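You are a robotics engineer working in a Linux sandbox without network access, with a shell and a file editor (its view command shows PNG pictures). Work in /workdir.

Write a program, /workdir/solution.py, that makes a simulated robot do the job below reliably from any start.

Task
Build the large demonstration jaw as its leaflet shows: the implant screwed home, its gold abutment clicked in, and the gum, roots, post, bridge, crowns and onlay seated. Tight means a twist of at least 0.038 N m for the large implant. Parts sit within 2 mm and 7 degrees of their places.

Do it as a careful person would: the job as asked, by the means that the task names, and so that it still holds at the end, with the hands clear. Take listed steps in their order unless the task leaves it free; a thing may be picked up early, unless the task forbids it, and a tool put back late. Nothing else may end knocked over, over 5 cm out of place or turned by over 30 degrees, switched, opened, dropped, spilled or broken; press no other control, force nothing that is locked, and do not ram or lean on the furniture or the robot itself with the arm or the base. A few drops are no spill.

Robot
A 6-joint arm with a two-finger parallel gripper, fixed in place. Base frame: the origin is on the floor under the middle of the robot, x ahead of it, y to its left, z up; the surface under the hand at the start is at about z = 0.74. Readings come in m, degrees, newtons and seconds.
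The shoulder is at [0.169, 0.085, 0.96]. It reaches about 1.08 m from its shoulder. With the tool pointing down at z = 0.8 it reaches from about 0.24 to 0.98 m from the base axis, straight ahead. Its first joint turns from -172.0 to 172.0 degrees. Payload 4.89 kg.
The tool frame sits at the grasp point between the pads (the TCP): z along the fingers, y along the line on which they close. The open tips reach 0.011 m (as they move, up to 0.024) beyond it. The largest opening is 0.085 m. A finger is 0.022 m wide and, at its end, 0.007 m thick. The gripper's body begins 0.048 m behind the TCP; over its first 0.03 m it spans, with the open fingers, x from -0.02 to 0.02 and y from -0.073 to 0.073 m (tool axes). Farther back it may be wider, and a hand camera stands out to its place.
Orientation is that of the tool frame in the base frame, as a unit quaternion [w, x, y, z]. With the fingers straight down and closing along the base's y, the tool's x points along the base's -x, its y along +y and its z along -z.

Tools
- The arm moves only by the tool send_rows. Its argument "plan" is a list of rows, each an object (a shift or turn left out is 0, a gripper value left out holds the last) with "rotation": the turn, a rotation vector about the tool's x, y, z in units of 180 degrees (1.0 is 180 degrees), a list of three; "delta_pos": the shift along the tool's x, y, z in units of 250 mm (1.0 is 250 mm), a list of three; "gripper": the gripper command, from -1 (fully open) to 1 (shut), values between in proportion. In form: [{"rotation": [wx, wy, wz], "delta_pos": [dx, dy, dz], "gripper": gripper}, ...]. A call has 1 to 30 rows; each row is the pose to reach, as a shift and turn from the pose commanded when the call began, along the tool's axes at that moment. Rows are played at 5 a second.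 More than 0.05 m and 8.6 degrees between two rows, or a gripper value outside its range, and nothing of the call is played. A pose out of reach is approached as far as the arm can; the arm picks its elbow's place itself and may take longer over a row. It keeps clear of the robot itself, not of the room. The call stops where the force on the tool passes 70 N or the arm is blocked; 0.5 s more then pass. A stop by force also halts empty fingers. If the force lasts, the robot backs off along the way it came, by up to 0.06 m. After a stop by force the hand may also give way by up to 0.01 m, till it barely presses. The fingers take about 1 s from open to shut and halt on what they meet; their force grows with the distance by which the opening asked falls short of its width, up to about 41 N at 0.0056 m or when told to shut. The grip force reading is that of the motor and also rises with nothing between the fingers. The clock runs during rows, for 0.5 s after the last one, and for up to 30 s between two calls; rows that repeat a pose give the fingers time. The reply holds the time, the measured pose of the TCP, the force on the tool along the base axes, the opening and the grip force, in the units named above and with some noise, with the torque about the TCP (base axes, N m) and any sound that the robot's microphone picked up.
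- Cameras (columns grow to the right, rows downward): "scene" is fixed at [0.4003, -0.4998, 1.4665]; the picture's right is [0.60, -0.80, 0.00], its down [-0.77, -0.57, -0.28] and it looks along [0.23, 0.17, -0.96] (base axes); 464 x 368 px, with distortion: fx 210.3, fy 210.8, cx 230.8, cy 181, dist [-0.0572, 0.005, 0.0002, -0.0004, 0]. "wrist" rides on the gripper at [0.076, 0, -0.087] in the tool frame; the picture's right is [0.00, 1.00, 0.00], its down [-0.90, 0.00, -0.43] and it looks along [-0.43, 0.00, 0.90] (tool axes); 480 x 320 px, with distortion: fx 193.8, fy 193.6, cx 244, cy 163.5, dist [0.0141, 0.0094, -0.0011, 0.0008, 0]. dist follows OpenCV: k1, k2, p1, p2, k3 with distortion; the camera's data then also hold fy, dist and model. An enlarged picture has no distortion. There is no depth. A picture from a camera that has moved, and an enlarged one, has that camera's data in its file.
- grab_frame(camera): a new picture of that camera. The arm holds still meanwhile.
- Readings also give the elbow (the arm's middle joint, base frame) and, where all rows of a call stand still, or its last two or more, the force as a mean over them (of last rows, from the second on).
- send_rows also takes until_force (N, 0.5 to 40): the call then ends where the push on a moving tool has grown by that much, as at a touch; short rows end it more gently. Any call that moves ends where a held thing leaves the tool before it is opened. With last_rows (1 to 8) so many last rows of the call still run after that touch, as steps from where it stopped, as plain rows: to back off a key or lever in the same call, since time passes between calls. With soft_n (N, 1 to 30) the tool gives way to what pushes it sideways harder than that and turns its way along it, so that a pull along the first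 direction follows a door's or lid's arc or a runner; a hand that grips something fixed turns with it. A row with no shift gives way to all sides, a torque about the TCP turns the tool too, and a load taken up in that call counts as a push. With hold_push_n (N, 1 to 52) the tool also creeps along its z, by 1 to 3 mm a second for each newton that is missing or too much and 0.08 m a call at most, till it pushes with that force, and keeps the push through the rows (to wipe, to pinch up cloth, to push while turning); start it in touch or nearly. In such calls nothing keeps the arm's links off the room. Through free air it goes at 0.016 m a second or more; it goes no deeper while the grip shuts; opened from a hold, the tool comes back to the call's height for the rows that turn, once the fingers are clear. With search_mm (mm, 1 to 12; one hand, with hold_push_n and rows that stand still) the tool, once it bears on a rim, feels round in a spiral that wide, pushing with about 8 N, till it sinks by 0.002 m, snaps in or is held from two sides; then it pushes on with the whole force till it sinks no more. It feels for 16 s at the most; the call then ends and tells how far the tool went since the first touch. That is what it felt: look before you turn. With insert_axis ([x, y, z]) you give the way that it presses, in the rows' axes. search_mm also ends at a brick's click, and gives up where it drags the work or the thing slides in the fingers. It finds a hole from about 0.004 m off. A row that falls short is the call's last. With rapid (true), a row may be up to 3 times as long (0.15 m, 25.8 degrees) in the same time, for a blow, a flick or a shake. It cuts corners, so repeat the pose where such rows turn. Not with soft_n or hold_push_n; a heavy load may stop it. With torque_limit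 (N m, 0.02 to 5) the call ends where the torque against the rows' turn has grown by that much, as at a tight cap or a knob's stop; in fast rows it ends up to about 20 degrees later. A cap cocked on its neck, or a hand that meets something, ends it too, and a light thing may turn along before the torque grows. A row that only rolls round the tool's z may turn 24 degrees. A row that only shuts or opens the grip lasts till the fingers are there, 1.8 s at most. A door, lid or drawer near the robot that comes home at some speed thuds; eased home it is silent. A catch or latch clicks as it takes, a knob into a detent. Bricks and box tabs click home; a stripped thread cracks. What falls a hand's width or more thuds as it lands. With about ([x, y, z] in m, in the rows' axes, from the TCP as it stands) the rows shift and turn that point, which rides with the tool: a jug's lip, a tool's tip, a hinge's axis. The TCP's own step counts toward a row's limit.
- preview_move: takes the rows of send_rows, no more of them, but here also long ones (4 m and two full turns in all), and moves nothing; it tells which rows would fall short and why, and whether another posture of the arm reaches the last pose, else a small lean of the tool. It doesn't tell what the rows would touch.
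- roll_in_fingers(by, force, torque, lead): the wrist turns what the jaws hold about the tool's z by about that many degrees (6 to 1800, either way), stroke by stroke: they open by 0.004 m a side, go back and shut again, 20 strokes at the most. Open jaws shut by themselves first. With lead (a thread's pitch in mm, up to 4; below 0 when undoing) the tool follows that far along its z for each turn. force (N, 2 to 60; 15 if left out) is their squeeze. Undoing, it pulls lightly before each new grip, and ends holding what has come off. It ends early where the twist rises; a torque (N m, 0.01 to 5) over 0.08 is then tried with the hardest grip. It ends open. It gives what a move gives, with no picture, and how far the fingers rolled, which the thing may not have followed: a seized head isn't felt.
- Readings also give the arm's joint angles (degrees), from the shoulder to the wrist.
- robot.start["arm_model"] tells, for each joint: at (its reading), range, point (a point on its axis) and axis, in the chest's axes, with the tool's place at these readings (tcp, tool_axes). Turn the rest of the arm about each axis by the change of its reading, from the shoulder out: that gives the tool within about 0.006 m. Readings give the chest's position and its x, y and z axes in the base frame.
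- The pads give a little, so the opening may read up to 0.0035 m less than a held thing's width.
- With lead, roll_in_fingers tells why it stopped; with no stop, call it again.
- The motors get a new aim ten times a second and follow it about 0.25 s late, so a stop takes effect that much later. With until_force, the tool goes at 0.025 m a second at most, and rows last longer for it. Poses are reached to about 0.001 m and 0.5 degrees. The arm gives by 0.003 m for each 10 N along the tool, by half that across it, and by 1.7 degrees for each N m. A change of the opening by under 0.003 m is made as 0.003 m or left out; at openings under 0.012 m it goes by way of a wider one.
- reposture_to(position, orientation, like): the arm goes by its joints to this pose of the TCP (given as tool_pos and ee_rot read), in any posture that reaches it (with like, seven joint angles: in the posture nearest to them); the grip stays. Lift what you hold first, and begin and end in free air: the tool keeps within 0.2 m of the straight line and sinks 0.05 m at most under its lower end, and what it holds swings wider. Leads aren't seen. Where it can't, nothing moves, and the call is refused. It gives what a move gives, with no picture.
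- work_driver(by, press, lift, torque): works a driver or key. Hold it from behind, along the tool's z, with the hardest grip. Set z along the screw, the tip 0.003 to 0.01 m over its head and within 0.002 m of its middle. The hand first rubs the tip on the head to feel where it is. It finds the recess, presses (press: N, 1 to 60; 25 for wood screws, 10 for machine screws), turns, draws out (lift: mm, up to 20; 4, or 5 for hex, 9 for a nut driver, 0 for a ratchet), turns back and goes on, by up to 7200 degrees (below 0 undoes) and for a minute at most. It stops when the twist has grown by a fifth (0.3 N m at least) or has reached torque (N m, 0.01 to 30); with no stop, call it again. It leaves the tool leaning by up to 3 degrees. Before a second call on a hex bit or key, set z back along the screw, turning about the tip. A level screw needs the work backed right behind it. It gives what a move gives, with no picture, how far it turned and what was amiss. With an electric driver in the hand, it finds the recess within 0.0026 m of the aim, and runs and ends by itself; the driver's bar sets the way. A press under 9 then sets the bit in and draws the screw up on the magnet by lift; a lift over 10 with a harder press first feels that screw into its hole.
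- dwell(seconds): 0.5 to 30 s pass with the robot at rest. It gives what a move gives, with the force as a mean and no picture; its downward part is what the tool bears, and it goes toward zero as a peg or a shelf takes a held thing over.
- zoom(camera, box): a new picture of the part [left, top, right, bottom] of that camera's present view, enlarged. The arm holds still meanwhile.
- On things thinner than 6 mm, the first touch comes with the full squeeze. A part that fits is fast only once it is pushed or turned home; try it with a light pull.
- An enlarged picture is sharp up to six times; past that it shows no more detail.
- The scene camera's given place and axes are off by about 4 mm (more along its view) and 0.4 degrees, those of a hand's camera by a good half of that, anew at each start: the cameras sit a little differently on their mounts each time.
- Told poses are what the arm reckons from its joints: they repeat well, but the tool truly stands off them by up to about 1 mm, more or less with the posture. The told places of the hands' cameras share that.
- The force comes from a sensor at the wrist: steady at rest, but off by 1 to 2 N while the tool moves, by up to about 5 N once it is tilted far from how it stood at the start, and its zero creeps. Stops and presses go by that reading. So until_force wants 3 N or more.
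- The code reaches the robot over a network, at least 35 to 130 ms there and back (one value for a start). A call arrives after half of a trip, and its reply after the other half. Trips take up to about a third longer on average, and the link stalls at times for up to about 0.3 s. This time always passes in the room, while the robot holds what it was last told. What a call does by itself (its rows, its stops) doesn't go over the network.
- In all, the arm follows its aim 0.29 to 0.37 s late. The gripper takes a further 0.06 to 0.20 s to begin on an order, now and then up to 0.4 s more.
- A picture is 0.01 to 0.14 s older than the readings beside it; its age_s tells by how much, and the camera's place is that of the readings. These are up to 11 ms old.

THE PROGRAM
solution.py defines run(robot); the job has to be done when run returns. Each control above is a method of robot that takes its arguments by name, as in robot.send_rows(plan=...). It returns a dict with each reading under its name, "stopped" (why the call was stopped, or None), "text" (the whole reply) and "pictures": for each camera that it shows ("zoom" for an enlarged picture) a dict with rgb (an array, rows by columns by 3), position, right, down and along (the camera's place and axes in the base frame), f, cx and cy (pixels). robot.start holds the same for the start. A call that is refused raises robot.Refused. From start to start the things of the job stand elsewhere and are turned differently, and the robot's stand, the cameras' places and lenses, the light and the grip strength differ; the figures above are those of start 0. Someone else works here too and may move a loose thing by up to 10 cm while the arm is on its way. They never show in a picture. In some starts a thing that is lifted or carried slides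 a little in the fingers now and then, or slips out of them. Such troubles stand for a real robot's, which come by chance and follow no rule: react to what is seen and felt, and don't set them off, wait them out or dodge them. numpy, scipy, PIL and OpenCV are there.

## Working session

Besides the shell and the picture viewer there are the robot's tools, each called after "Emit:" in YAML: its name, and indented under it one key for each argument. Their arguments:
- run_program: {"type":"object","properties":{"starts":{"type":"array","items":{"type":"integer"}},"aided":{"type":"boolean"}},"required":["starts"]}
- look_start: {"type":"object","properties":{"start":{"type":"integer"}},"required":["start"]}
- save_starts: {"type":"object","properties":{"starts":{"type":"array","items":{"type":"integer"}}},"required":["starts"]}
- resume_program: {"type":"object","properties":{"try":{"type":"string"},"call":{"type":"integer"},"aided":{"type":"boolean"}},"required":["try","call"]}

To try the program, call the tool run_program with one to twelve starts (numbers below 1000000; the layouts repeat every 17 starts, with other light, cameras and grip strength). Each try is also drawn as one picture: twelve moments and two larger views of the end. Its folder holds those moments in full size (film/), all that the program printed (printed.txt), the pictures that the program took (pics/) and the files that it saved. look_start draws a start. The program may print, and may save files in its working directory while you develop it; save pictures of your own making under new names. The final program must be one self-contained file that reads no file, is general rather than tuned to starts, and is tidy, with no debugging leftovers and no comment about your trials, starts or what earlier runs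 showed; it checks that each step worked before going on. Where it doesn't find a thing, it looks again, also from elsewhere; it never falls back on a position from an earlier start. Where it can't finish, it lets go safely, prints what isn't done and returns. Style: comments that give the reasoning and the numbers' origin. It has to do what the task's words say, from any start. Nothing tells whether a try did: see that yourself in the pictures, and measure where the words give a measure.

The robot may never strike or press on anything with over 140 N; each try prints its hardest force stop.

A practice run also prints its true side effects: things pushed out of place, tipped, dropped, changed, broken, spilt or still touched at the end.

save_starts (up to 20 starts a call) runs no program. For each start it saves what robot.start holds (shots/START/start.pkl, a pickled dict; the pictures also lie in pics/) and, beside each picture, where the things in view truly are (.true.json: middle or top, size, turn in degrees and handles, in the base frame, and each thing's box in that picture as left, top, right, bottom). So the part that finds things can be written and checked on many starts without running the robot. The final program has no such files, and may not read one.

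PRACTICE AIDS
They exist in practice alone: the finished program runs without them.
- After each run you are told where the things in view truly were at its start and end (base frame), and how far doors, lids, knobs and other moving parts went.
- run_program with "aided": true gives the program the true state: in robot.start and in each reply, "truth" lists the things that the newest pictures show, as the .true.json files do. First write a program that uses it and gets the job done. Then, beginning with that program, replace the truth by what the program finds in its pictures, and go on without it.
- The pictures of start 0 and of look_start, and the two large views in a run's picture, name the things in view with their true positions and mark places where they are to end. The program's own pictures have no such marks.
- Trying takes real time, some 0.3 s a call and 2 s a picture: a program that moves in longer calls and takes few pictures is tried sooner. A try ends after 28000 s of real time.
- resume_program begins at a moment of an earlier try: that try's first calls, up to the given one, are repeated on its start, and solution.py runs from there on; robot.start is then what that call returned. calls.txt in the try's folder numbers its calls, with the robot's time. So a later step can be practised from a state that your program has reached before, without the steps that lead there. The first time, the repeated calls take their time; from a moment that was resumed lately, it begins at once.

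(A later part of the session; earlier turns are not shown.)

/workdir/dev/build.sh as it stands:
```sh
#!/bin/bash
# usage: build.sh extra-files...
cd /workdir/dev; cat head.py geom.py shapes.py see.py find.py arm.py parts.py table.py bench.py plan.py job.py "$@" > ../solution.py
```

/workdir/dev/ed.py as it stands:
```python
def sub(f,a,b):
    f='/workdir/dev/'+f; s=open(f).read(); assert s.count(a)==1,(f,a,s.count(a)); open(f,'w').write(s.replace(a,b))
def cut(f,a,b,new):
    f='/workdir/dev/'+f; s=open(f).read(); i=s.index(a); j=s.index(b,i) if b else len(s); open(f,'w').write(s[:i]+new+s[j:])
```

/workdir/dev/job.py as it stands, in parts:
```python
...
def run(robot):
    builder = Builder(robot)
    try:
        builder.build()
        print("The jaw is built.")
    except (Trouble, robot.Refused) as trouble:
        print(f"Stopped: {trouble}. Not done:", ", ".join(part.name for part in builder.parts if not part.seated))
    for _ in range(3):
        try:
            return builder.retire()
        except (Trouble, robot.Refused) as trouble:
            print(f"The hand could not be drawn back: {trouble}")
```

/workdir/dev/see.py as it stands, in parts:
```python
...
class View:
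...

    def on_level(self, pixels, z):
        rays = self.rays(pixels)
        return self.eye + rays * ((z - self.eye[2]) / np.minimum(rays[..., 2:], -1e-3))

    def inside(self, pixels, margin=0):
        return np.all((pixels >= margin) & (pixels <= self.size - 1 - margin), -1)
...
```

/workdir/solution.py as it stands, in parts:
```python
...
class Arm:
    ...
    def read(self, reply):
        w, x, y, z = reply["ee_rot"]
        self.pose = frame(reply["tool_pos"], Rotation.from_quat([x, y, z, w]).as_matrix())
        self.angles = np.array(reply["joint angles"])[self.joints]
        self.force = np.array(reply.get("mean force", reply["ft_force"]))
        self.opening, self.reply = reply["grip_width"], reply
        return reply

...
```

```bash
cd /workdir/dev; cat table.py bench.py | head -c 29500
```

```text
class Table:
    """A height map of the table around the block. It holds what is no piece of the kit; those are drawn in from
    their shapes when needed."""
    CELL, CELLS = 0.002, 620

    def __init__(self, views, block):
        """Where a camera sees the bare table, all along that ray is free. The table is known by its tint, the
        commonest around the block."""
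        self.views, self.middle, self.level = views, block[:3, 3], block[2, 3]
        self.corner = block[:3, 3] - np.array([1, 1, 0]) * self.CELL * self.CELLS / 2
        middle = slice(self.CELLS // 2 - 100, self.CELLS // 2 + 100)
        tints = np.vstack([self.redraw(view, view.tint)[middle, middle].reshape(-1, 2) for view in views])
        tint = np.median(tints[tints.any(1)], 0)
        self.masks = [plain(view, tint) for view in views]
        self.bare = self.seen_free(0)
        self.card = sum(self.redraw(view, np.uint8(view.tint[..., 0] - tint[0] < -0.8)) for view in views) > 0

        # The top is the hull of the bare cells, and goes on behind the farthest ones. Around it is free air.
        seen, away = np.argwhere(self.bare)[:, ::-1], away_from_robot(block)[:2, 1]
        depth = (seen - self.CELLS / 2) @ away * self.CELL
        far = seen[depth >= min(0.15, depth.max())]
        top, behind = np.zeros((2, self.CELLS, self.CELLS), np.uint8)
        cv2.fillConvexPoly(top, cv2.convexHull(seen), 1)
        cv2.fillConvexPoly(behind, cv2.convexHull(np.vstack([far, far + (away * self.CELLS).astype(int)])), 1)
        self.top = cv2.erode(top, disc(3)) > 0
        taken = (self.top | (cv2.erode(behind, disc(6)) > 0)) & ~self.bare
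        self.heights = np.zeros(taken.shape, np.float32)
        for height in np.r_[0:0.1:0.005, 0.1:0.28:0.01]:
            taken &= ~self.seen_free(height)
            self.heights[taken] = height + 0.005
        # What wasn't seen free is no higher than the label feeder (75 mm), or than the leaflet, which leans back.
        self.heights = np.minimum(self.heights, np.maximum(0.08, 0.02 + 2.5 * self.distances(self.bare)))
        # The feeder's label juts out over bare table at that height. It shows by hiding the table from all sides.
        sure = cv2.erode(np.uint8(self.bare), disc(2))
        hiding = sum(self.redraw(view, cv2.warpPerspective(sure, self.to_pixels(view), tuple(view.size)), 0.075)
                     for view in views)
        jutting = np.uint8(self.bare & (hiding > 0) & ~self.seen_free(0.075))
        self.heights[cv2.dilate(cv2.erode(jutting, disc(4)), disc(6)) > 0] = 0.08

    def cells(self, points):
        index = np.clip(np.round((points[..., :2] - self.corner[:2]) / self.CELL), 0, self.CELLS - 1).astype(int)
        return index[..., 1], index[..., 0]

    def to_pixels(self, view, height=0.0):
        """The homography from the cells, at this height, into the view."""
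        K = np.array([[view.f, 0, view.centre[0]], [0, view.f, view.centre[1]], [0, 0, 1]])
        return K @ view.R.T @ np.c_[self.CELL * EX, self.CELL * EY, self.corner + height * UP - view.eye]

    def redraw(self, view, image, height=0.0):
        """What the view's image shows at this height over each cell."""
        return cv2.warpPerspective(image, self.to_pixels(view, height), (self.CELLS,) * 2,
                                   flags=cv2.INTER_NEAREST | cv2.WARP_INVERSE_MAP)

    def seen_free(self, height):
        return sum(self.redraw(view, mask, height) for view, mask in zip(self.views, self.masks)) > 0

    def distances(self, cells):
        """For each cell, how far the nearest of these is."""
        return cv2.distanceTransform(np.uint8(~cells), cv2.DIST_L2, 5) * self.CELL

    def drawn(self, bodies):
        heights = np.zeros_like(self.heights)
        for shape, pose in bodies:
            points = place(pose, shape.cloud)
            np.maximum.at(heights, self.cells(points), points[:, 2] - self.level)
        return cv2.morphologyEx(heights, cv2.MORPH_CLOSE, disc(1))

    def floor(self, bodies, margin=0):
        """The level of all that stands on the table, these bodies too, widened by so many cells. With no margin,
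        anything over 60 mm wide is taken to slope as the leaflet does, which rises by 265 mm in 193."""
        heights = self.heights
        if not margin:
            inside = self.distances(heights == 0)
            heights = np.where(self.distances(inside > 0.03) < 0.05, np.minimum(heights, 0.006 + 1.5 * inside), heights)
        return self.level + cv2.dilate(np.maximum(heights, self.drawn(bodies)), disc(margin))

    def gap(self, floor, points):
        """How far these points could sink before one meets that floor."""
        return (points[:, 2] - floor[self.cells(points)]).min()

    def large(self, bodies):
        """The cells of other things that are over 60 mm wide, as no loose part is."""
        clear = (self.heights == 0) | (self.distances(self.drawn(bodies) > 0) < 0.012)
        return self.distances(self.distances(clear) > 0.03) < 0.036

    def forget(self, bodies):
        """Take these bodies, with the halo that their edges leave, out of the map."""
        self.heights[(self.distances(self.drawn(bodies) > 0) < 0.014) & ~self.large(bodies)] = 0

    def spots(self, bodies):
        """Where small things stand that aren't among these bodies, within 0.55 m of the block. Each view votes on what
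        is 12 mm over a cell. Steep views count most, since a crown's side can have just the table's colour."""
        odd, votes = 0, 1e-3
        for view, mask in zip(self.views, self.masks):
            rays = view.rays(np.dstack(np.meshgrid(*map(np.arange, view.size))))
            weight = np.float32((rays[..., 2] ** 2 / (rays ** 2).sum(-1)) ** 3)
            for shape, pose in bodies:
                hull = cv2.convexHull(view.project(place(pose, shape.points))[0].astype(np.int32))
                cv2.polylines(cv2.fillConvexPoly(weight, hull, 0), [hull], True, 0, 9)
            odd = odd + self.redraw(view, weight * (1 - cv2.morphologyEx(mask, cv2.MORPH_OPEN, disc(6))), 0.012)
            votes = votes + self.redraw(view, weight, 0.012)
        odd = (cv2.GaussianBlur(odd / votes, (0, 0), 1) > 0.62) & self.top & ~self.large(bodies)
        spots = [(np.linalg.norm(spot - self.middle), spot) for spot in self.peaks(self.distances(~odd), 0.005, 0.012)]
        return [spot for far, spot in sorted(spots, key=first)[:20] if far < 0.55]

    def peaks(self, size, least, gap):
        """The table's points where a map of distances peaks, the highest first, each outside the others' circles."""
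        size, points = size.copy(), []
        while size.max() > least:
            row, column = np.unravel_index(size.argmax(), size.shape)
            points.append(self.corner + self.CELL * np.array([column, row, 0]))
            cv2.circle(size, (int(column), int(row)), int((size.max() + gap) / self.CELL), 0, -1)
        return points


def plain(view, tint):
    """The pixels that show the table of this tint, as large patches without an edge, or the flat blue card on it."""
    yellow, green = cv2.split(view.tint - tint)
    like = (yellow > -0.07) & (yellow < 0.12) & (np.abs(green) < 0.05)
    smooth = cv2.GaussianBlur(view.tensor[..., 2], (0, 0), 1) < 4 ** 2
    card = cv2.dilate(cv2.erode(np.uint8(yellow < -0.8), disc(2)), disc(10))
    # Opening the mask shuts the gaps in faint outlines.
    mask = cv2.morphologyEx(np.uint8(like & smooth) | card, cv2.MORPH_OPEN, disc(3))
    _, labels, stats, _ = cv2.connectedComponentsWithStats(mask, connectivity=4)
    return mask * (stats[labels, cv2.CC_STAT_AREA] > 2000)


def disc(radius):
    steps = np.arange(-radius, radius + 1)
    return np.uint8(np.hypot(*np.meshgrid(steps, steps)) <= radius + 0.45)


def away_from_robot(block):
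    """The block's frame, turned round if need be so that its y points away from the robot."""
    return block if block[:2, 1] @ block[:2, 3] > 0 else block @ frame(R=rot(UP, 180))


TABLE = 0.74  # the task's rough height of the table, until a touch has measured it


class Bench:
    """What is known of the things on the table: how it is found out, and how the hand moves among them."""

    def __init__(self, robot):
        self.robot, self.arm = robot, Arm(robot)
        self.eye = Eye(robot, self.arm)
        self.parts, self.block, self.rack = kit(), Part("block", BLOCK), Part("rack", RACK)
        self.gum = self.parts[1]
        self.table, self.white, self.sweeps = None, None, 0
        self.held = self.grip = None  # the part in the hand, and its pose in the tool frame

    def bodies(self, but=None):
        """All that is known to stand on the table."""
        return [part.body for part in [self.block, self.rack] + self.parts
                if part.pose is not None and part is not but and part is not self.held]

    def screens(self, but=None):
        """What may hide things from the camera. The loose gum is low and full of holes, so it doesn't count."""
        bodies = [body for body in self.bodies(but) if self.gum.seated or body[0] is not GUM]
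        return bodies + [(part.shape, self.arm.pose @ self.grip) for part in [self.held] if part not in (None, but)]

    def looks(self, part):
        """The part's shape; for the block, together with what sits in it."""
        inside = [(other.shape, inv(part.pose) @ other.pose)
                  for other in self.parts if other.seated and part is self.block]
        return part.shape.joined(inside) if inside else part.shape

    def missing(self):
        return [part for part in self.parts if part.pose is None and part is not self.gum]

    def seat_of(self, part):
        return self.block.pose @ part.seat

    def holes(self, part):
        """Where in the rack the part may stand."""
        if self.rack.pose is None:
            return []
        return [self.rack.pose @ hole for hole in (part.home, part.slot) if hole is not None]

    def move_block(self, pose):
        for part in self.parts:
            if part.seated:
                part.pose = pose @ inv(self.block.pose) @ part.pose
        self.block.pose = pose

    # Moving

    def ceiling(self):
        """The level to stay over in free air: 20 mm beside and 12 mm over everything, and everywhere over the
        tallest loose part (59 mm), since one may have been put anywhere."""
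        return np.maximum(self.table.floor(self.bodies(), 10), self.table.level + 0.06) + 0.012

    def lift_needed(self, T, ceiling, opening=None):
        """By how much the hand at T lies under the ceiling, with what it holds, which may swing by 30 degrees."""
        if opening is None:
            opening = self.arm.opening
        points = hand_cloud(*[5 * round(opening / MM / 5)] * 2)[::3]
        if self.held:
            points = np.vstack([points] + [place(self.swung(turn), self.held.shape.points) for turn in (-30, 0, 30)])
        return max(0.0, -self.table.gap(ceiling, place(T, points)))

    def swung(self, degrees):
        """The grip after the part has turned so far about the line between the pads, 4 mm from their tips."""
        return twist(np.r_[0, 0, 0, EY * np.radians(degrees)], UP * (tip_reach(self.arm.opening) - 0.004)) @ self.grip

    def go(self, T, opening=None):
        """To T, crossing at the lowest free level that is also over the jaw, which may have been moved.
        With no map yet, that is over the leaflet (265 mm)."""
        if self.table is None:
            crossing = self.arm.crossing(T, TABLE + 0.3)
        else:
            jaw = place(self.block.pose, self.looks(self.block).points)[:, 2].max()
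            ceiling, level = np.maximum(self.ceiling(), jaw + 0.008), 0.0
            for _ in range(5):
                crossing = self.arm.crossing(T, level)
                lifts = [max(self.lift_needed(pose, ceiling, width) for width in (None, opening)) for pose in crossing]
                if max(lifts) < MM:
                    break
                level = max(pose[2, 3] + lift for pose, lift in zip(crossing, lifts) if lift > 0) + MM
        # The fingers stay as they are until they have risen clear.
        changes = opening is not None and abs(opening - self.arm.opening) > 0.002
        if changes and crossing[0][2, 3] > self.arm.aim[2, 3] + 0.01:
            self.arm.follow(crossing[:1])
        self.arm.follow(crossing + [T], opening)

    def over(self, T, opening=None):
        """The pose in free air over T, drawn in towards the robot if it is out of reach."""
        raised = shifted(T, UP * max(0.02, self.lift_needed(T, self.ceiling(), opening)))
        poses = (shifted(raised, -by * outward(T[:3, 3])) for by in np.arange(0, 0.05, 0.005))
        return next((pose for pose in poses if self.arm.solve(pose) is not None), raised)

    def rise(self):
        self.arm.follow([self.over(self.arm.aim)])

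    def stand(self, point, offset, R):
        """Go to a free pose that has the point at about this offset in the tool frame, or a little farther, with
        the tool turned as near to R as the arm's reach allows. Returns whether there is one."""
        ceiling = None if self.table is None else self.ceiling()
        for lean, turn in product(range(0, 37, 6), (0, 25, -25)):
            Q = rot(np.cross(outward(point), UP), lean) @ rot(UP, turn) @ R
            T = frame(point - Q @ offset, Q)
            lift = max(0, TABLE + 0.29 - T[2, 3]) if ceiling is None else self.lift_needed(T, ceiling, OPEN)
            T = shifted(T, UP * lift)
            angles = self.arm.solve(T)
            if angles is None or lift > 0.1:
                continue
            if ceiling is None or self.table.gap(ceiling, self.arm.links(angles)) > 0:
                self.go(T, OPEN)
                return True
        return False

    # Looking over the whole table

    def sweep(self, block):
        """Pictures from 0.39 m up, of all the table within 0.3 m of the block and on to beyond the label feeder.
        Each is of a half of the rows that the fingers leave free. Later sweeps look from 50 mm to one side
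        or another, so that what was hidden or faint may show."""
        aside = rot(UP, 110 * self.sweeps) @ EX * (0.05 if self.sweeps else 0)
        block, views = shifted(away_from_robot(block), aside), []
        self.sweeps += 1
        R = block[:3, :3] @ rot(UP, 90) @ DOWN
        width, rows = self.eye.whole.size[0], self.eye.whole.size[1] / 2
        for row, y in enumerate((-0.2, -0.04, 0.12)):
            for x in (-0.44, -0.22, 0, 0.22)[::-1 if row % 2 else 1]:
                if self.stand(place(block, [x, y, 0]), np.array([0.076, 0, 0.3]), R):
                    views += [self.eye.take([left, 6, left + width / 2, rows + 6]) for left in (4, width / 2)]
        return views

    def guesses(self):
        """Where within the arm's reach (1 m) either camera suggests that the block is. The best guesses are those
        with the rack and the gum near."""
        height, width = self.robot.start["pictures"]["scene"]["rgb"].shape[:2]
        scene, scored = View(self.robot.zoom(camera="scene", box=[0, 0, width, height])["pictures"]["zoom"]), []
        for view in (scene, self.eye.take([0, 0, *self.eye.whole.size])):
            blocks, *others = [find_bar(shape, [view], UP * TABLE, 1.0, 3 * MM) for shape in (BLOCK, RACK, GUM)]
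            scored += [(score + sum(max([s for s, T in found if np.linalg.norm((T - pose)[:3, 3]) < 0.25], default=0)
                                    for found in others), pose) for score, pose in blocks]
        return [pose for _, pose in sorted(scored, key=first, reverse=True) if np.linalg.norm(pose[:2, 3]) < 1.0]

    def find_block(self):
        """Returns the pictures of a sweep around the block. If the arm hides it, it is looked for again with the hand
        to the right, to the left and ahead."""
        tried = []
        for bearing in (None, -55, 55, 0):
            if bearing is not None:
                self.go(frame(R=rot(UP, bearing)) @ frame([0.55, 0, TABLE + 0.35], DOWN), OPEN)
            for guess in self.guesses():
                if all(np.linalg.norm(guess[:3, 3] - point) > 0.2 for point in tried):
                    tried.append(guess[:3, 3])
                    views = self.sweep(guess)
                    if self.locate(self.block, views, guess[:3, 3], (10, 10, 8, 0.01, 0.01, 5)):
                        # From afar, the rack beside it can pass for the block.
                        centred = np.linalg.norm((self.block.pose - guess)[:2, 3]) < 0.05
                        return views if centred else self.sweep(self.block.pose)
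        raise Trouble("the block was not found")

    def locate(self, bar, views, centre, spread=(10, 10, 0.01, 0.01, 0.01, 5)):
        """Find the block, the rack or the gum in a sweep's pictures, around this point and at its level."""
        shape, others = self.looks(bar), [body for body in self.bodies(bar) if bar is not self.block]
        scored = []
        for _, pose in find_bar(bar.shape, views, centre, 0.36):
            near = facing(views, pose[:3, 3], 6)
            for turn in (0, 180):
                T = fit(shape, pose @ frame(R=rot(UP, turn)), near, others, spread, (6, 4) + REACHES)
                scored.append((support(shape, T, near, others, 0.8), T))
        score, pose = max(scored, key=first, default=(0, None))
        if score < (0.4 if bar is self.gum else 0.25):
            return False
        if bar is self.block:
            self.move_block(pose)
        bar.pose = pose
        return True

    def calibrate(self, sweep):
        """The camera sits some mm off its told place. Views of the block from three sides and two distances show
        by how much, all but its height, which would pass for the table's: a light touch on the block gives that."""
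        pose = self.block.pose
        best = [view for x in (-0.07, 0, 0.07) for view in facing(sweep, place(pose, [x, 0, 0.03]))]
        views = [view for view in sweep if view in best]
        for turn, side in ((0, 0.03), (90, 0.076), (90, 0), (180, 0.03)):
            if self.stand(pose[:3, 3], np.array([side, 0, 0.14]), pose[:3, :3] @ rot(UP, turn) @ DOWN):
                views.append(self.eye.take_of(BLOCK, pose, 0.015))
        # The block's edges lie only a few mm apart, so the fit is begun from several places.
        self.align(views, [np.array([x, y, 0]) * MM for x, y in product((0, -5, 5), repeat=2)])
        # There is no socket at x = 6 mm, under the bridge's middle tooth. Shut fingertips are hard, so they go slowly.
        point = place(self.block.pose, [0.006, 0, 0.052])
        self.stand(point, UP * 0.1, pose[:3, :3] @ rot(UP, 180) @ DOWN)
        R = self.arm.aim[:3, :3]  # if it has to lean, a corner of the tips (22 by 14 mm) touches first
        top = frame(point + UP * (np.abs(R[2, :2]) @ [0.011, 0.007]) - R[:, 2] * tip_reach(0), R)
        self.go(shifted(top, UP * 0.03), 0)
        touched = self.arm.feel(shifted(top, -UP * 0.025), step=0.0012)
        rise = self.arm.pose[2, 3] - top[2, 3]
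        self.arm.follow([shifted(top, UP * 0.06)])
        self.sight(self.block)
        if not touched:
            raise Trouble("the block's top was not felt")
        self.align(views, [UP * rise])
        rim = [[x, y, 0.052] for x in np.arange(-0.08, 0.08, 0.002) for y in (-0.019, 0.019)]  # beside the sockets
        self.white = np.median(tints(place(self.block.pose, rim), views), 0)
        for view in sweep:
            view.set_mount(self.eye.mount)

    def align(self, views, shifts):
        """Fit the block and the camera's mount together, beginning with both shifted as seen in the first view."""
        found, reaches = [], (14, 12, 12, 10, 10, 8, 8, 6, 6, 4, 4, 3) + REACHES
        for shift in shifts:
            pose, mount = shifted(self.block.pose, shift), shifted(self.eye.mount, shift @ views[0].told[:3, :3])
            pose, mount = fit(BLOCK, pose, views, (), LEVEL, reaches, mount=mount, count=250)
            found.append((min(support(BLOCK, pose, [view]) for view in views), pose, mount))
        score, self.block.pose, self.eye.mount = max(found, key=first)
        if score < 0.25:
            raise Trouble("the block has moved")

    def survey(self):
        """Find everything afresh."""
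        if self.table is None:
            self.eye.mount = np.eye(4)
            views = self.find_block()
            self.table = Table(views, self.block.pose)
            self.table.forget([self.block.body])
            try:
                self.calibrate(views)
            except Trouble:
                self.table = None
                raise
        else:
            views = self.sweep(self.block.pose)
            if not self.locate(self.block, views, self.block.pose[:3, 3]):
                raise Trouble("the block was not found")
        known = [(part, part.pose) for part in self.parts if part.pose is not None and not part.guessed]
        for part in self.parts:
            if not part.seated:
                part.pose = None
        self.rack.pose, centre = None, self.block.pose[:3, 3]
        self.locate(self.rack, views, centre)
        # Off the table, the gum can only be on the block or across the rack.
        if not self.gum.seated and not self.locate(self.gum, views, centre):
            for height in (0.055, 0.036, 0.02):
                if self.locate(self.gum, views, centre + UP * height, (10, 10, 15, 15, 15, 10)):
                    break
        self.table = Table(views, self.block.pose)
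        self.find_parts(views, known)
        self.table.forget(self.bodies())

    def likely(self, part, pose, views):
        """Whether the part can be here: not inside a bar, and in view with its own colour."""
        shape = part.shape
        bars = [bar for bar in (self.block, self.rack, self.gum) if bar.pose is not None and bar is not part]
        if any(bar.shape.encloses(place(inv(bar.pose) @ pose, shape.middle)) for bar in bars):
            return False
        inner = shape.middle + 0.8 * (shape.cloud[::len(shape.cloud) // 150] - shape.middle)
        seen, (least, most) = tints(place(pose, inner), views, self.screens(part)) - self.white, part.tints
        return len(seen) > 10 and np.all((np.median(seen, 0) > least) & (np.median(seen, 0) < most))

    def search(self, part, rests, spot, views, spread=RESTING, best=3):
        """(support, pose, part) for the best few fits near the spot."""
        others, likely = self.screens(part), lambda pose: self.likely(part, pose, views)
        scored = distinct(candidates(part, rests, spot, views, others), part.shape, best, likely)
        poses = [fit(part.shape, pose, views, others, spread, count=80) for _, pose in scored]
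        return [(support(part.shape, pose, views, others, 0.6), pose, part) for pose in filter(likely, poses)]

    def find_parts(self, views, known):
        """First the likely places, then, for what is still missing, every way of lying at ever more places."""
        def look(spots, rests, height=0.0, least=0.45):
            for spot, part in product(spots, self.missing()):
                found.extend(self.search(part, rests(part), spot + UP * height, facing(views, spot + UP * 0.015)))
            self.assign(found, least)

        homes = [(part, pose) for part, pose in known if part in self.missing()]
        homes += [(part, hole) for part in self.missing() for hole in self.holes(part)]
        homes += [(part, shifted(self.seat_of(part), UP * rise)) for part in self.missing() if part.brought
                  for rise in {0, part.catch}]
        found = []
        for part, pose in homes:
            near = facing(views, pose[:3, 3])
            pose = fit(part.shape, pose, near, self.screens(), (2, 2, 1.5, 2, 2, 3))
            if self.likely(part, pose, near):
                found.append((support(part.shape, pose, near, self.screens(), 0.6), pose, part))
        self.assign(found, 0.4)
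        views = [without(view, self.bodies()) for view in views]
        # All stand upright as a rule, but the implant, which can't stand on its tip.
        look(self.table.spots(self.bodies()), lambda part: [part.rests[part is self.parts[0]]])
        look(self.table.spots(self.bodies()), lambda part: part.rests[1:] + part.leanings)
        for bar in (self.gum, self.rack, self.block):
            if bar.pose is not None:
                along = np.arange(bar.shape.low[0] + 0.01, bar.shape.high[0], 0.035)
                spots = place(bar.pose, list(product(along, (-0.018, 0.018), [0])))
                look(spots, lambda part: part.rests, bar.shape.points[-1, 2])
                look(spots, lambda part: part.leanings * (bar is self.gum))
        self.assign(found, 0.3)
        self.assign(found, 0.2)  # a poor match costs no more than a close look

    def assign(self, found, least):
        """Give the parts the best of these (support, pose, part) that don't overlap. The surest goes first: the one
        that matches far better there than anywhere else, and is large, since a small part can match a piece of a
        large one."""
        while True:
            taken = [place(part.pose, part.shape.cloud) for part in self.parts
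                     if part.pose is not None and part is not self.gum and not part.seated]
            choices = []
            for part in self.missing():
                barred = taken + [point for point, score in part.not_at if score < part.least]
                free = [(score, pose) for score, pose, whose in found if whose is part and score > 0 and all(
                    np.linalg.norm(points - place(pose, part.shape.middle), axis=-1).min() > 0.01 for points in barred)]
                score, pose = max(free, key=first, default=(0, None))
                if score >= least:
                    elsewhere = max([0.3] + [other for other, T in free
                                             if np.linalg.norm(place(T - pose, part.shape.middle)) > 0.015])
                    choices.append(((2 * score - elsewhere) * part.shape.radius ** 0.5, pose, part))
            if not choices:
                return
            _, pose, part = max(choices, key=first)
            part.pose, part.guessed = pose, True

    # Looking closely

    def close_views(self, part, offsets=((0.076, 0), (0.04, 0.09), (-0.03, 0))):
        """Pictures from straight above, from its side and from its end."""
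        end = part.pose[:3, 0] if abs(part.pose[2, 2]) > 0.7 else part.pose[:3, 2]
        heading = np.degrees(np.arctan2(end[1], end[0]))
        choices = [rot(UP, heading + turn) @ DOWN for turn in (0, 180)]
        R, views = min(choices, key=lambda R: angle_of(R.T @ self.arm.aim[:3, :3])), []
        for x, y in offsets:
            if any(self.stand(part.middle, np.array([x, y, 0.06]), Q) for Q in (R, rot(UP, 180) @ R)):
                views.append(self.eye.take_of(*part.body, 0.012))
        return views

    def levels(self, part):
        """What the part may lie on: the level that it was thought at, the table, and any face of over 2 square cm
        within 30 mm. Levels that differ by under 4 mm count as one."""
        around = np.zeros_like(self.table.top)
        around[self.table.cells(part.middle)] = True
        heights = self.table.drawn(self.bodies(part))[self.table.distances(around) < 0.03]
        faces, cells = np.unique(heights.round(3), return_counts=True)
        levels = [max(place(part.pose, part.shape.points)[:, 2].min(), self.table.level)]
        for level in self.table.level + np.r_[0, faces[cells > 50]]:
            levels += [level] * all(abs(level - other) > 0.004 for other in levels)
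        return levels

    def inspect(self, part):
        """Measure a part's pose from near by. Those that aren't quite the same both ways round are tried both ways.
        One that lies, or matches poorly, is searched for every way up within 20 mm: it may have rolled or toppled."""
        views, others = self.close_views(part), self.screens(part)

        def measured(pose, handicap=0.0):
            poses = [pose] + [pose @ twist(np.r_[0, 0, 0, 0, 0, np.pi], part.shape.middle)] * (part.twins == 1)
            spreads = {RESTING: handicap, FREE: handicap + 0.05}
            fits = [refit(part.shape, T, views, others, spreads, reaches=(4,) + REACHES) for T in poses]
            return [(score, T) for score, T in fits if self.likely(part, T, views)]

        found = [(0, part.pose)] + measured(part.pose)
        ways = [part.shape.grounded(part.pose[:3, :3])]
        for number, level in enumerate(self.levels(part)):
            score, pose = max(found, key=first)
            if score < 0.58 or (pose[2, 2] < 0.95 and number == 0):
                for rests in [ways] if part is self.gum else [ways + part.rests + part.leanings, part.tumbles]:
                    fits = self.search(part, rests, np.r_[part.middle[:2], level], views, FREE, 8)
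                    found += measured(max(fits, key=first)[1], 0.02) if fits else []
        score, pose = max(found, key=first)
        if score < part.least:
            part.lose(score)
            raise Trouble(f"the {part.name} is not where it was thought to be")
        part.pose, part.guessed = part.like(pose, part.pose), part.guessed and score < 0.58

    def sight(self, part):
        """Where the part is, as seen from where the hand is; it is an error if it has left its place."""
        shape, views, others = self.looks(part), [self.eye.take_of(*part.body)], self.screens(part)
        if len(outline(shape, part.po
```

```bash
cd /workdir/dev; tail -32 bench.py; python - <<'E'
exec(open('/workdir/dev/ed.py').read())
sub('see.py','''    def on_level(self, pixels, z):
        rays = self.rays(pixels)
        return self.eye + rays * ((z - self.eye[2]) / np.minimum(rays[..., 2:], -1e-3))

''','')
sub('job.py','''    except (Trouble, robot.Refused) as trouble:
        print(f"Stopped:''','''    except Exception as trouble:  # whatever ended the work, the hand still has to let go and draw back
        print(f"Stopped:''')
E
./build.sh; cd ..; diff dev/good_061.py.txt solution.py; awk 'length>120' solution.py; python -c "import solution; print('ok')"
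```

```text
        found = [(0, part.pose)] + measured(part.pose)
        ways = [part.shape.grounded(part.pose[:3, :3])]
        for number, level in enumerate(self.levels(part)):
            score, pose = max(found, key=first)
            if score < 0.58 or (pose[2, 2] < 0.95 and number == 0):
                for rests in [ways] if part is self.gum else [ways + part.rests + part.leanings, part.tumbles]:
                    fits = self.search(part, rests, np.r_[part.middle[:2], level], views, FREE, 8)
                    found += measured(max(fits, key=first)[1], 0.02) if fits else []
        score, pose = max(found, key=first)
        if score < part.least:
            part.lose(score)
            raise Trouble(f"the {part.name} is not where it was thought to be")
        part.pose, part.guessed = part.like(pose, part.pose), part.guessed and score < 0.58

    def sight(self, part):
        """Where the part is, as seen from where the hand is; it is an error if it has left its place."""
        shape, views, others = self.looks(part), [self.eye.take_of(*part.body)], self.screens(part)
        if len(outline(shape, part.pose, views[0], others)[0]) < 40:
            return part.pose
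        score, pose = refit(shape, part.pose, views, others, {(1, 1, 0.01, 0.01, 0.01, 2): 0})
        # Even in shade and from low down a quarter of the outline matches; a tenth at most if the part has gone.
        if score < 0.17:
            raise Trouble(f"the {part.name} has moved")
        return pose

    def glance(self, part):
        """A last look before the hand goes down. From here the camera's errors are much those of the hand."""
        if part is self.block:
            self.move_block(self.sight(part))
        else:
            part.pose = self.sight(part)
286,289d285
<     def on_level(self, pixels, z):
<         rays = self.rays(pixels)
<         return self.eye + rays * ((z - self.eye[2]) / np.minimum(rays[..., 2:], -1e-3))
< 
1992c1988
<     except (Trouble, robot.Refused) as trouble:
---
>     except Exception as trouble:  # whatever ended the work, the hand still has to let go and draw back
ok
```

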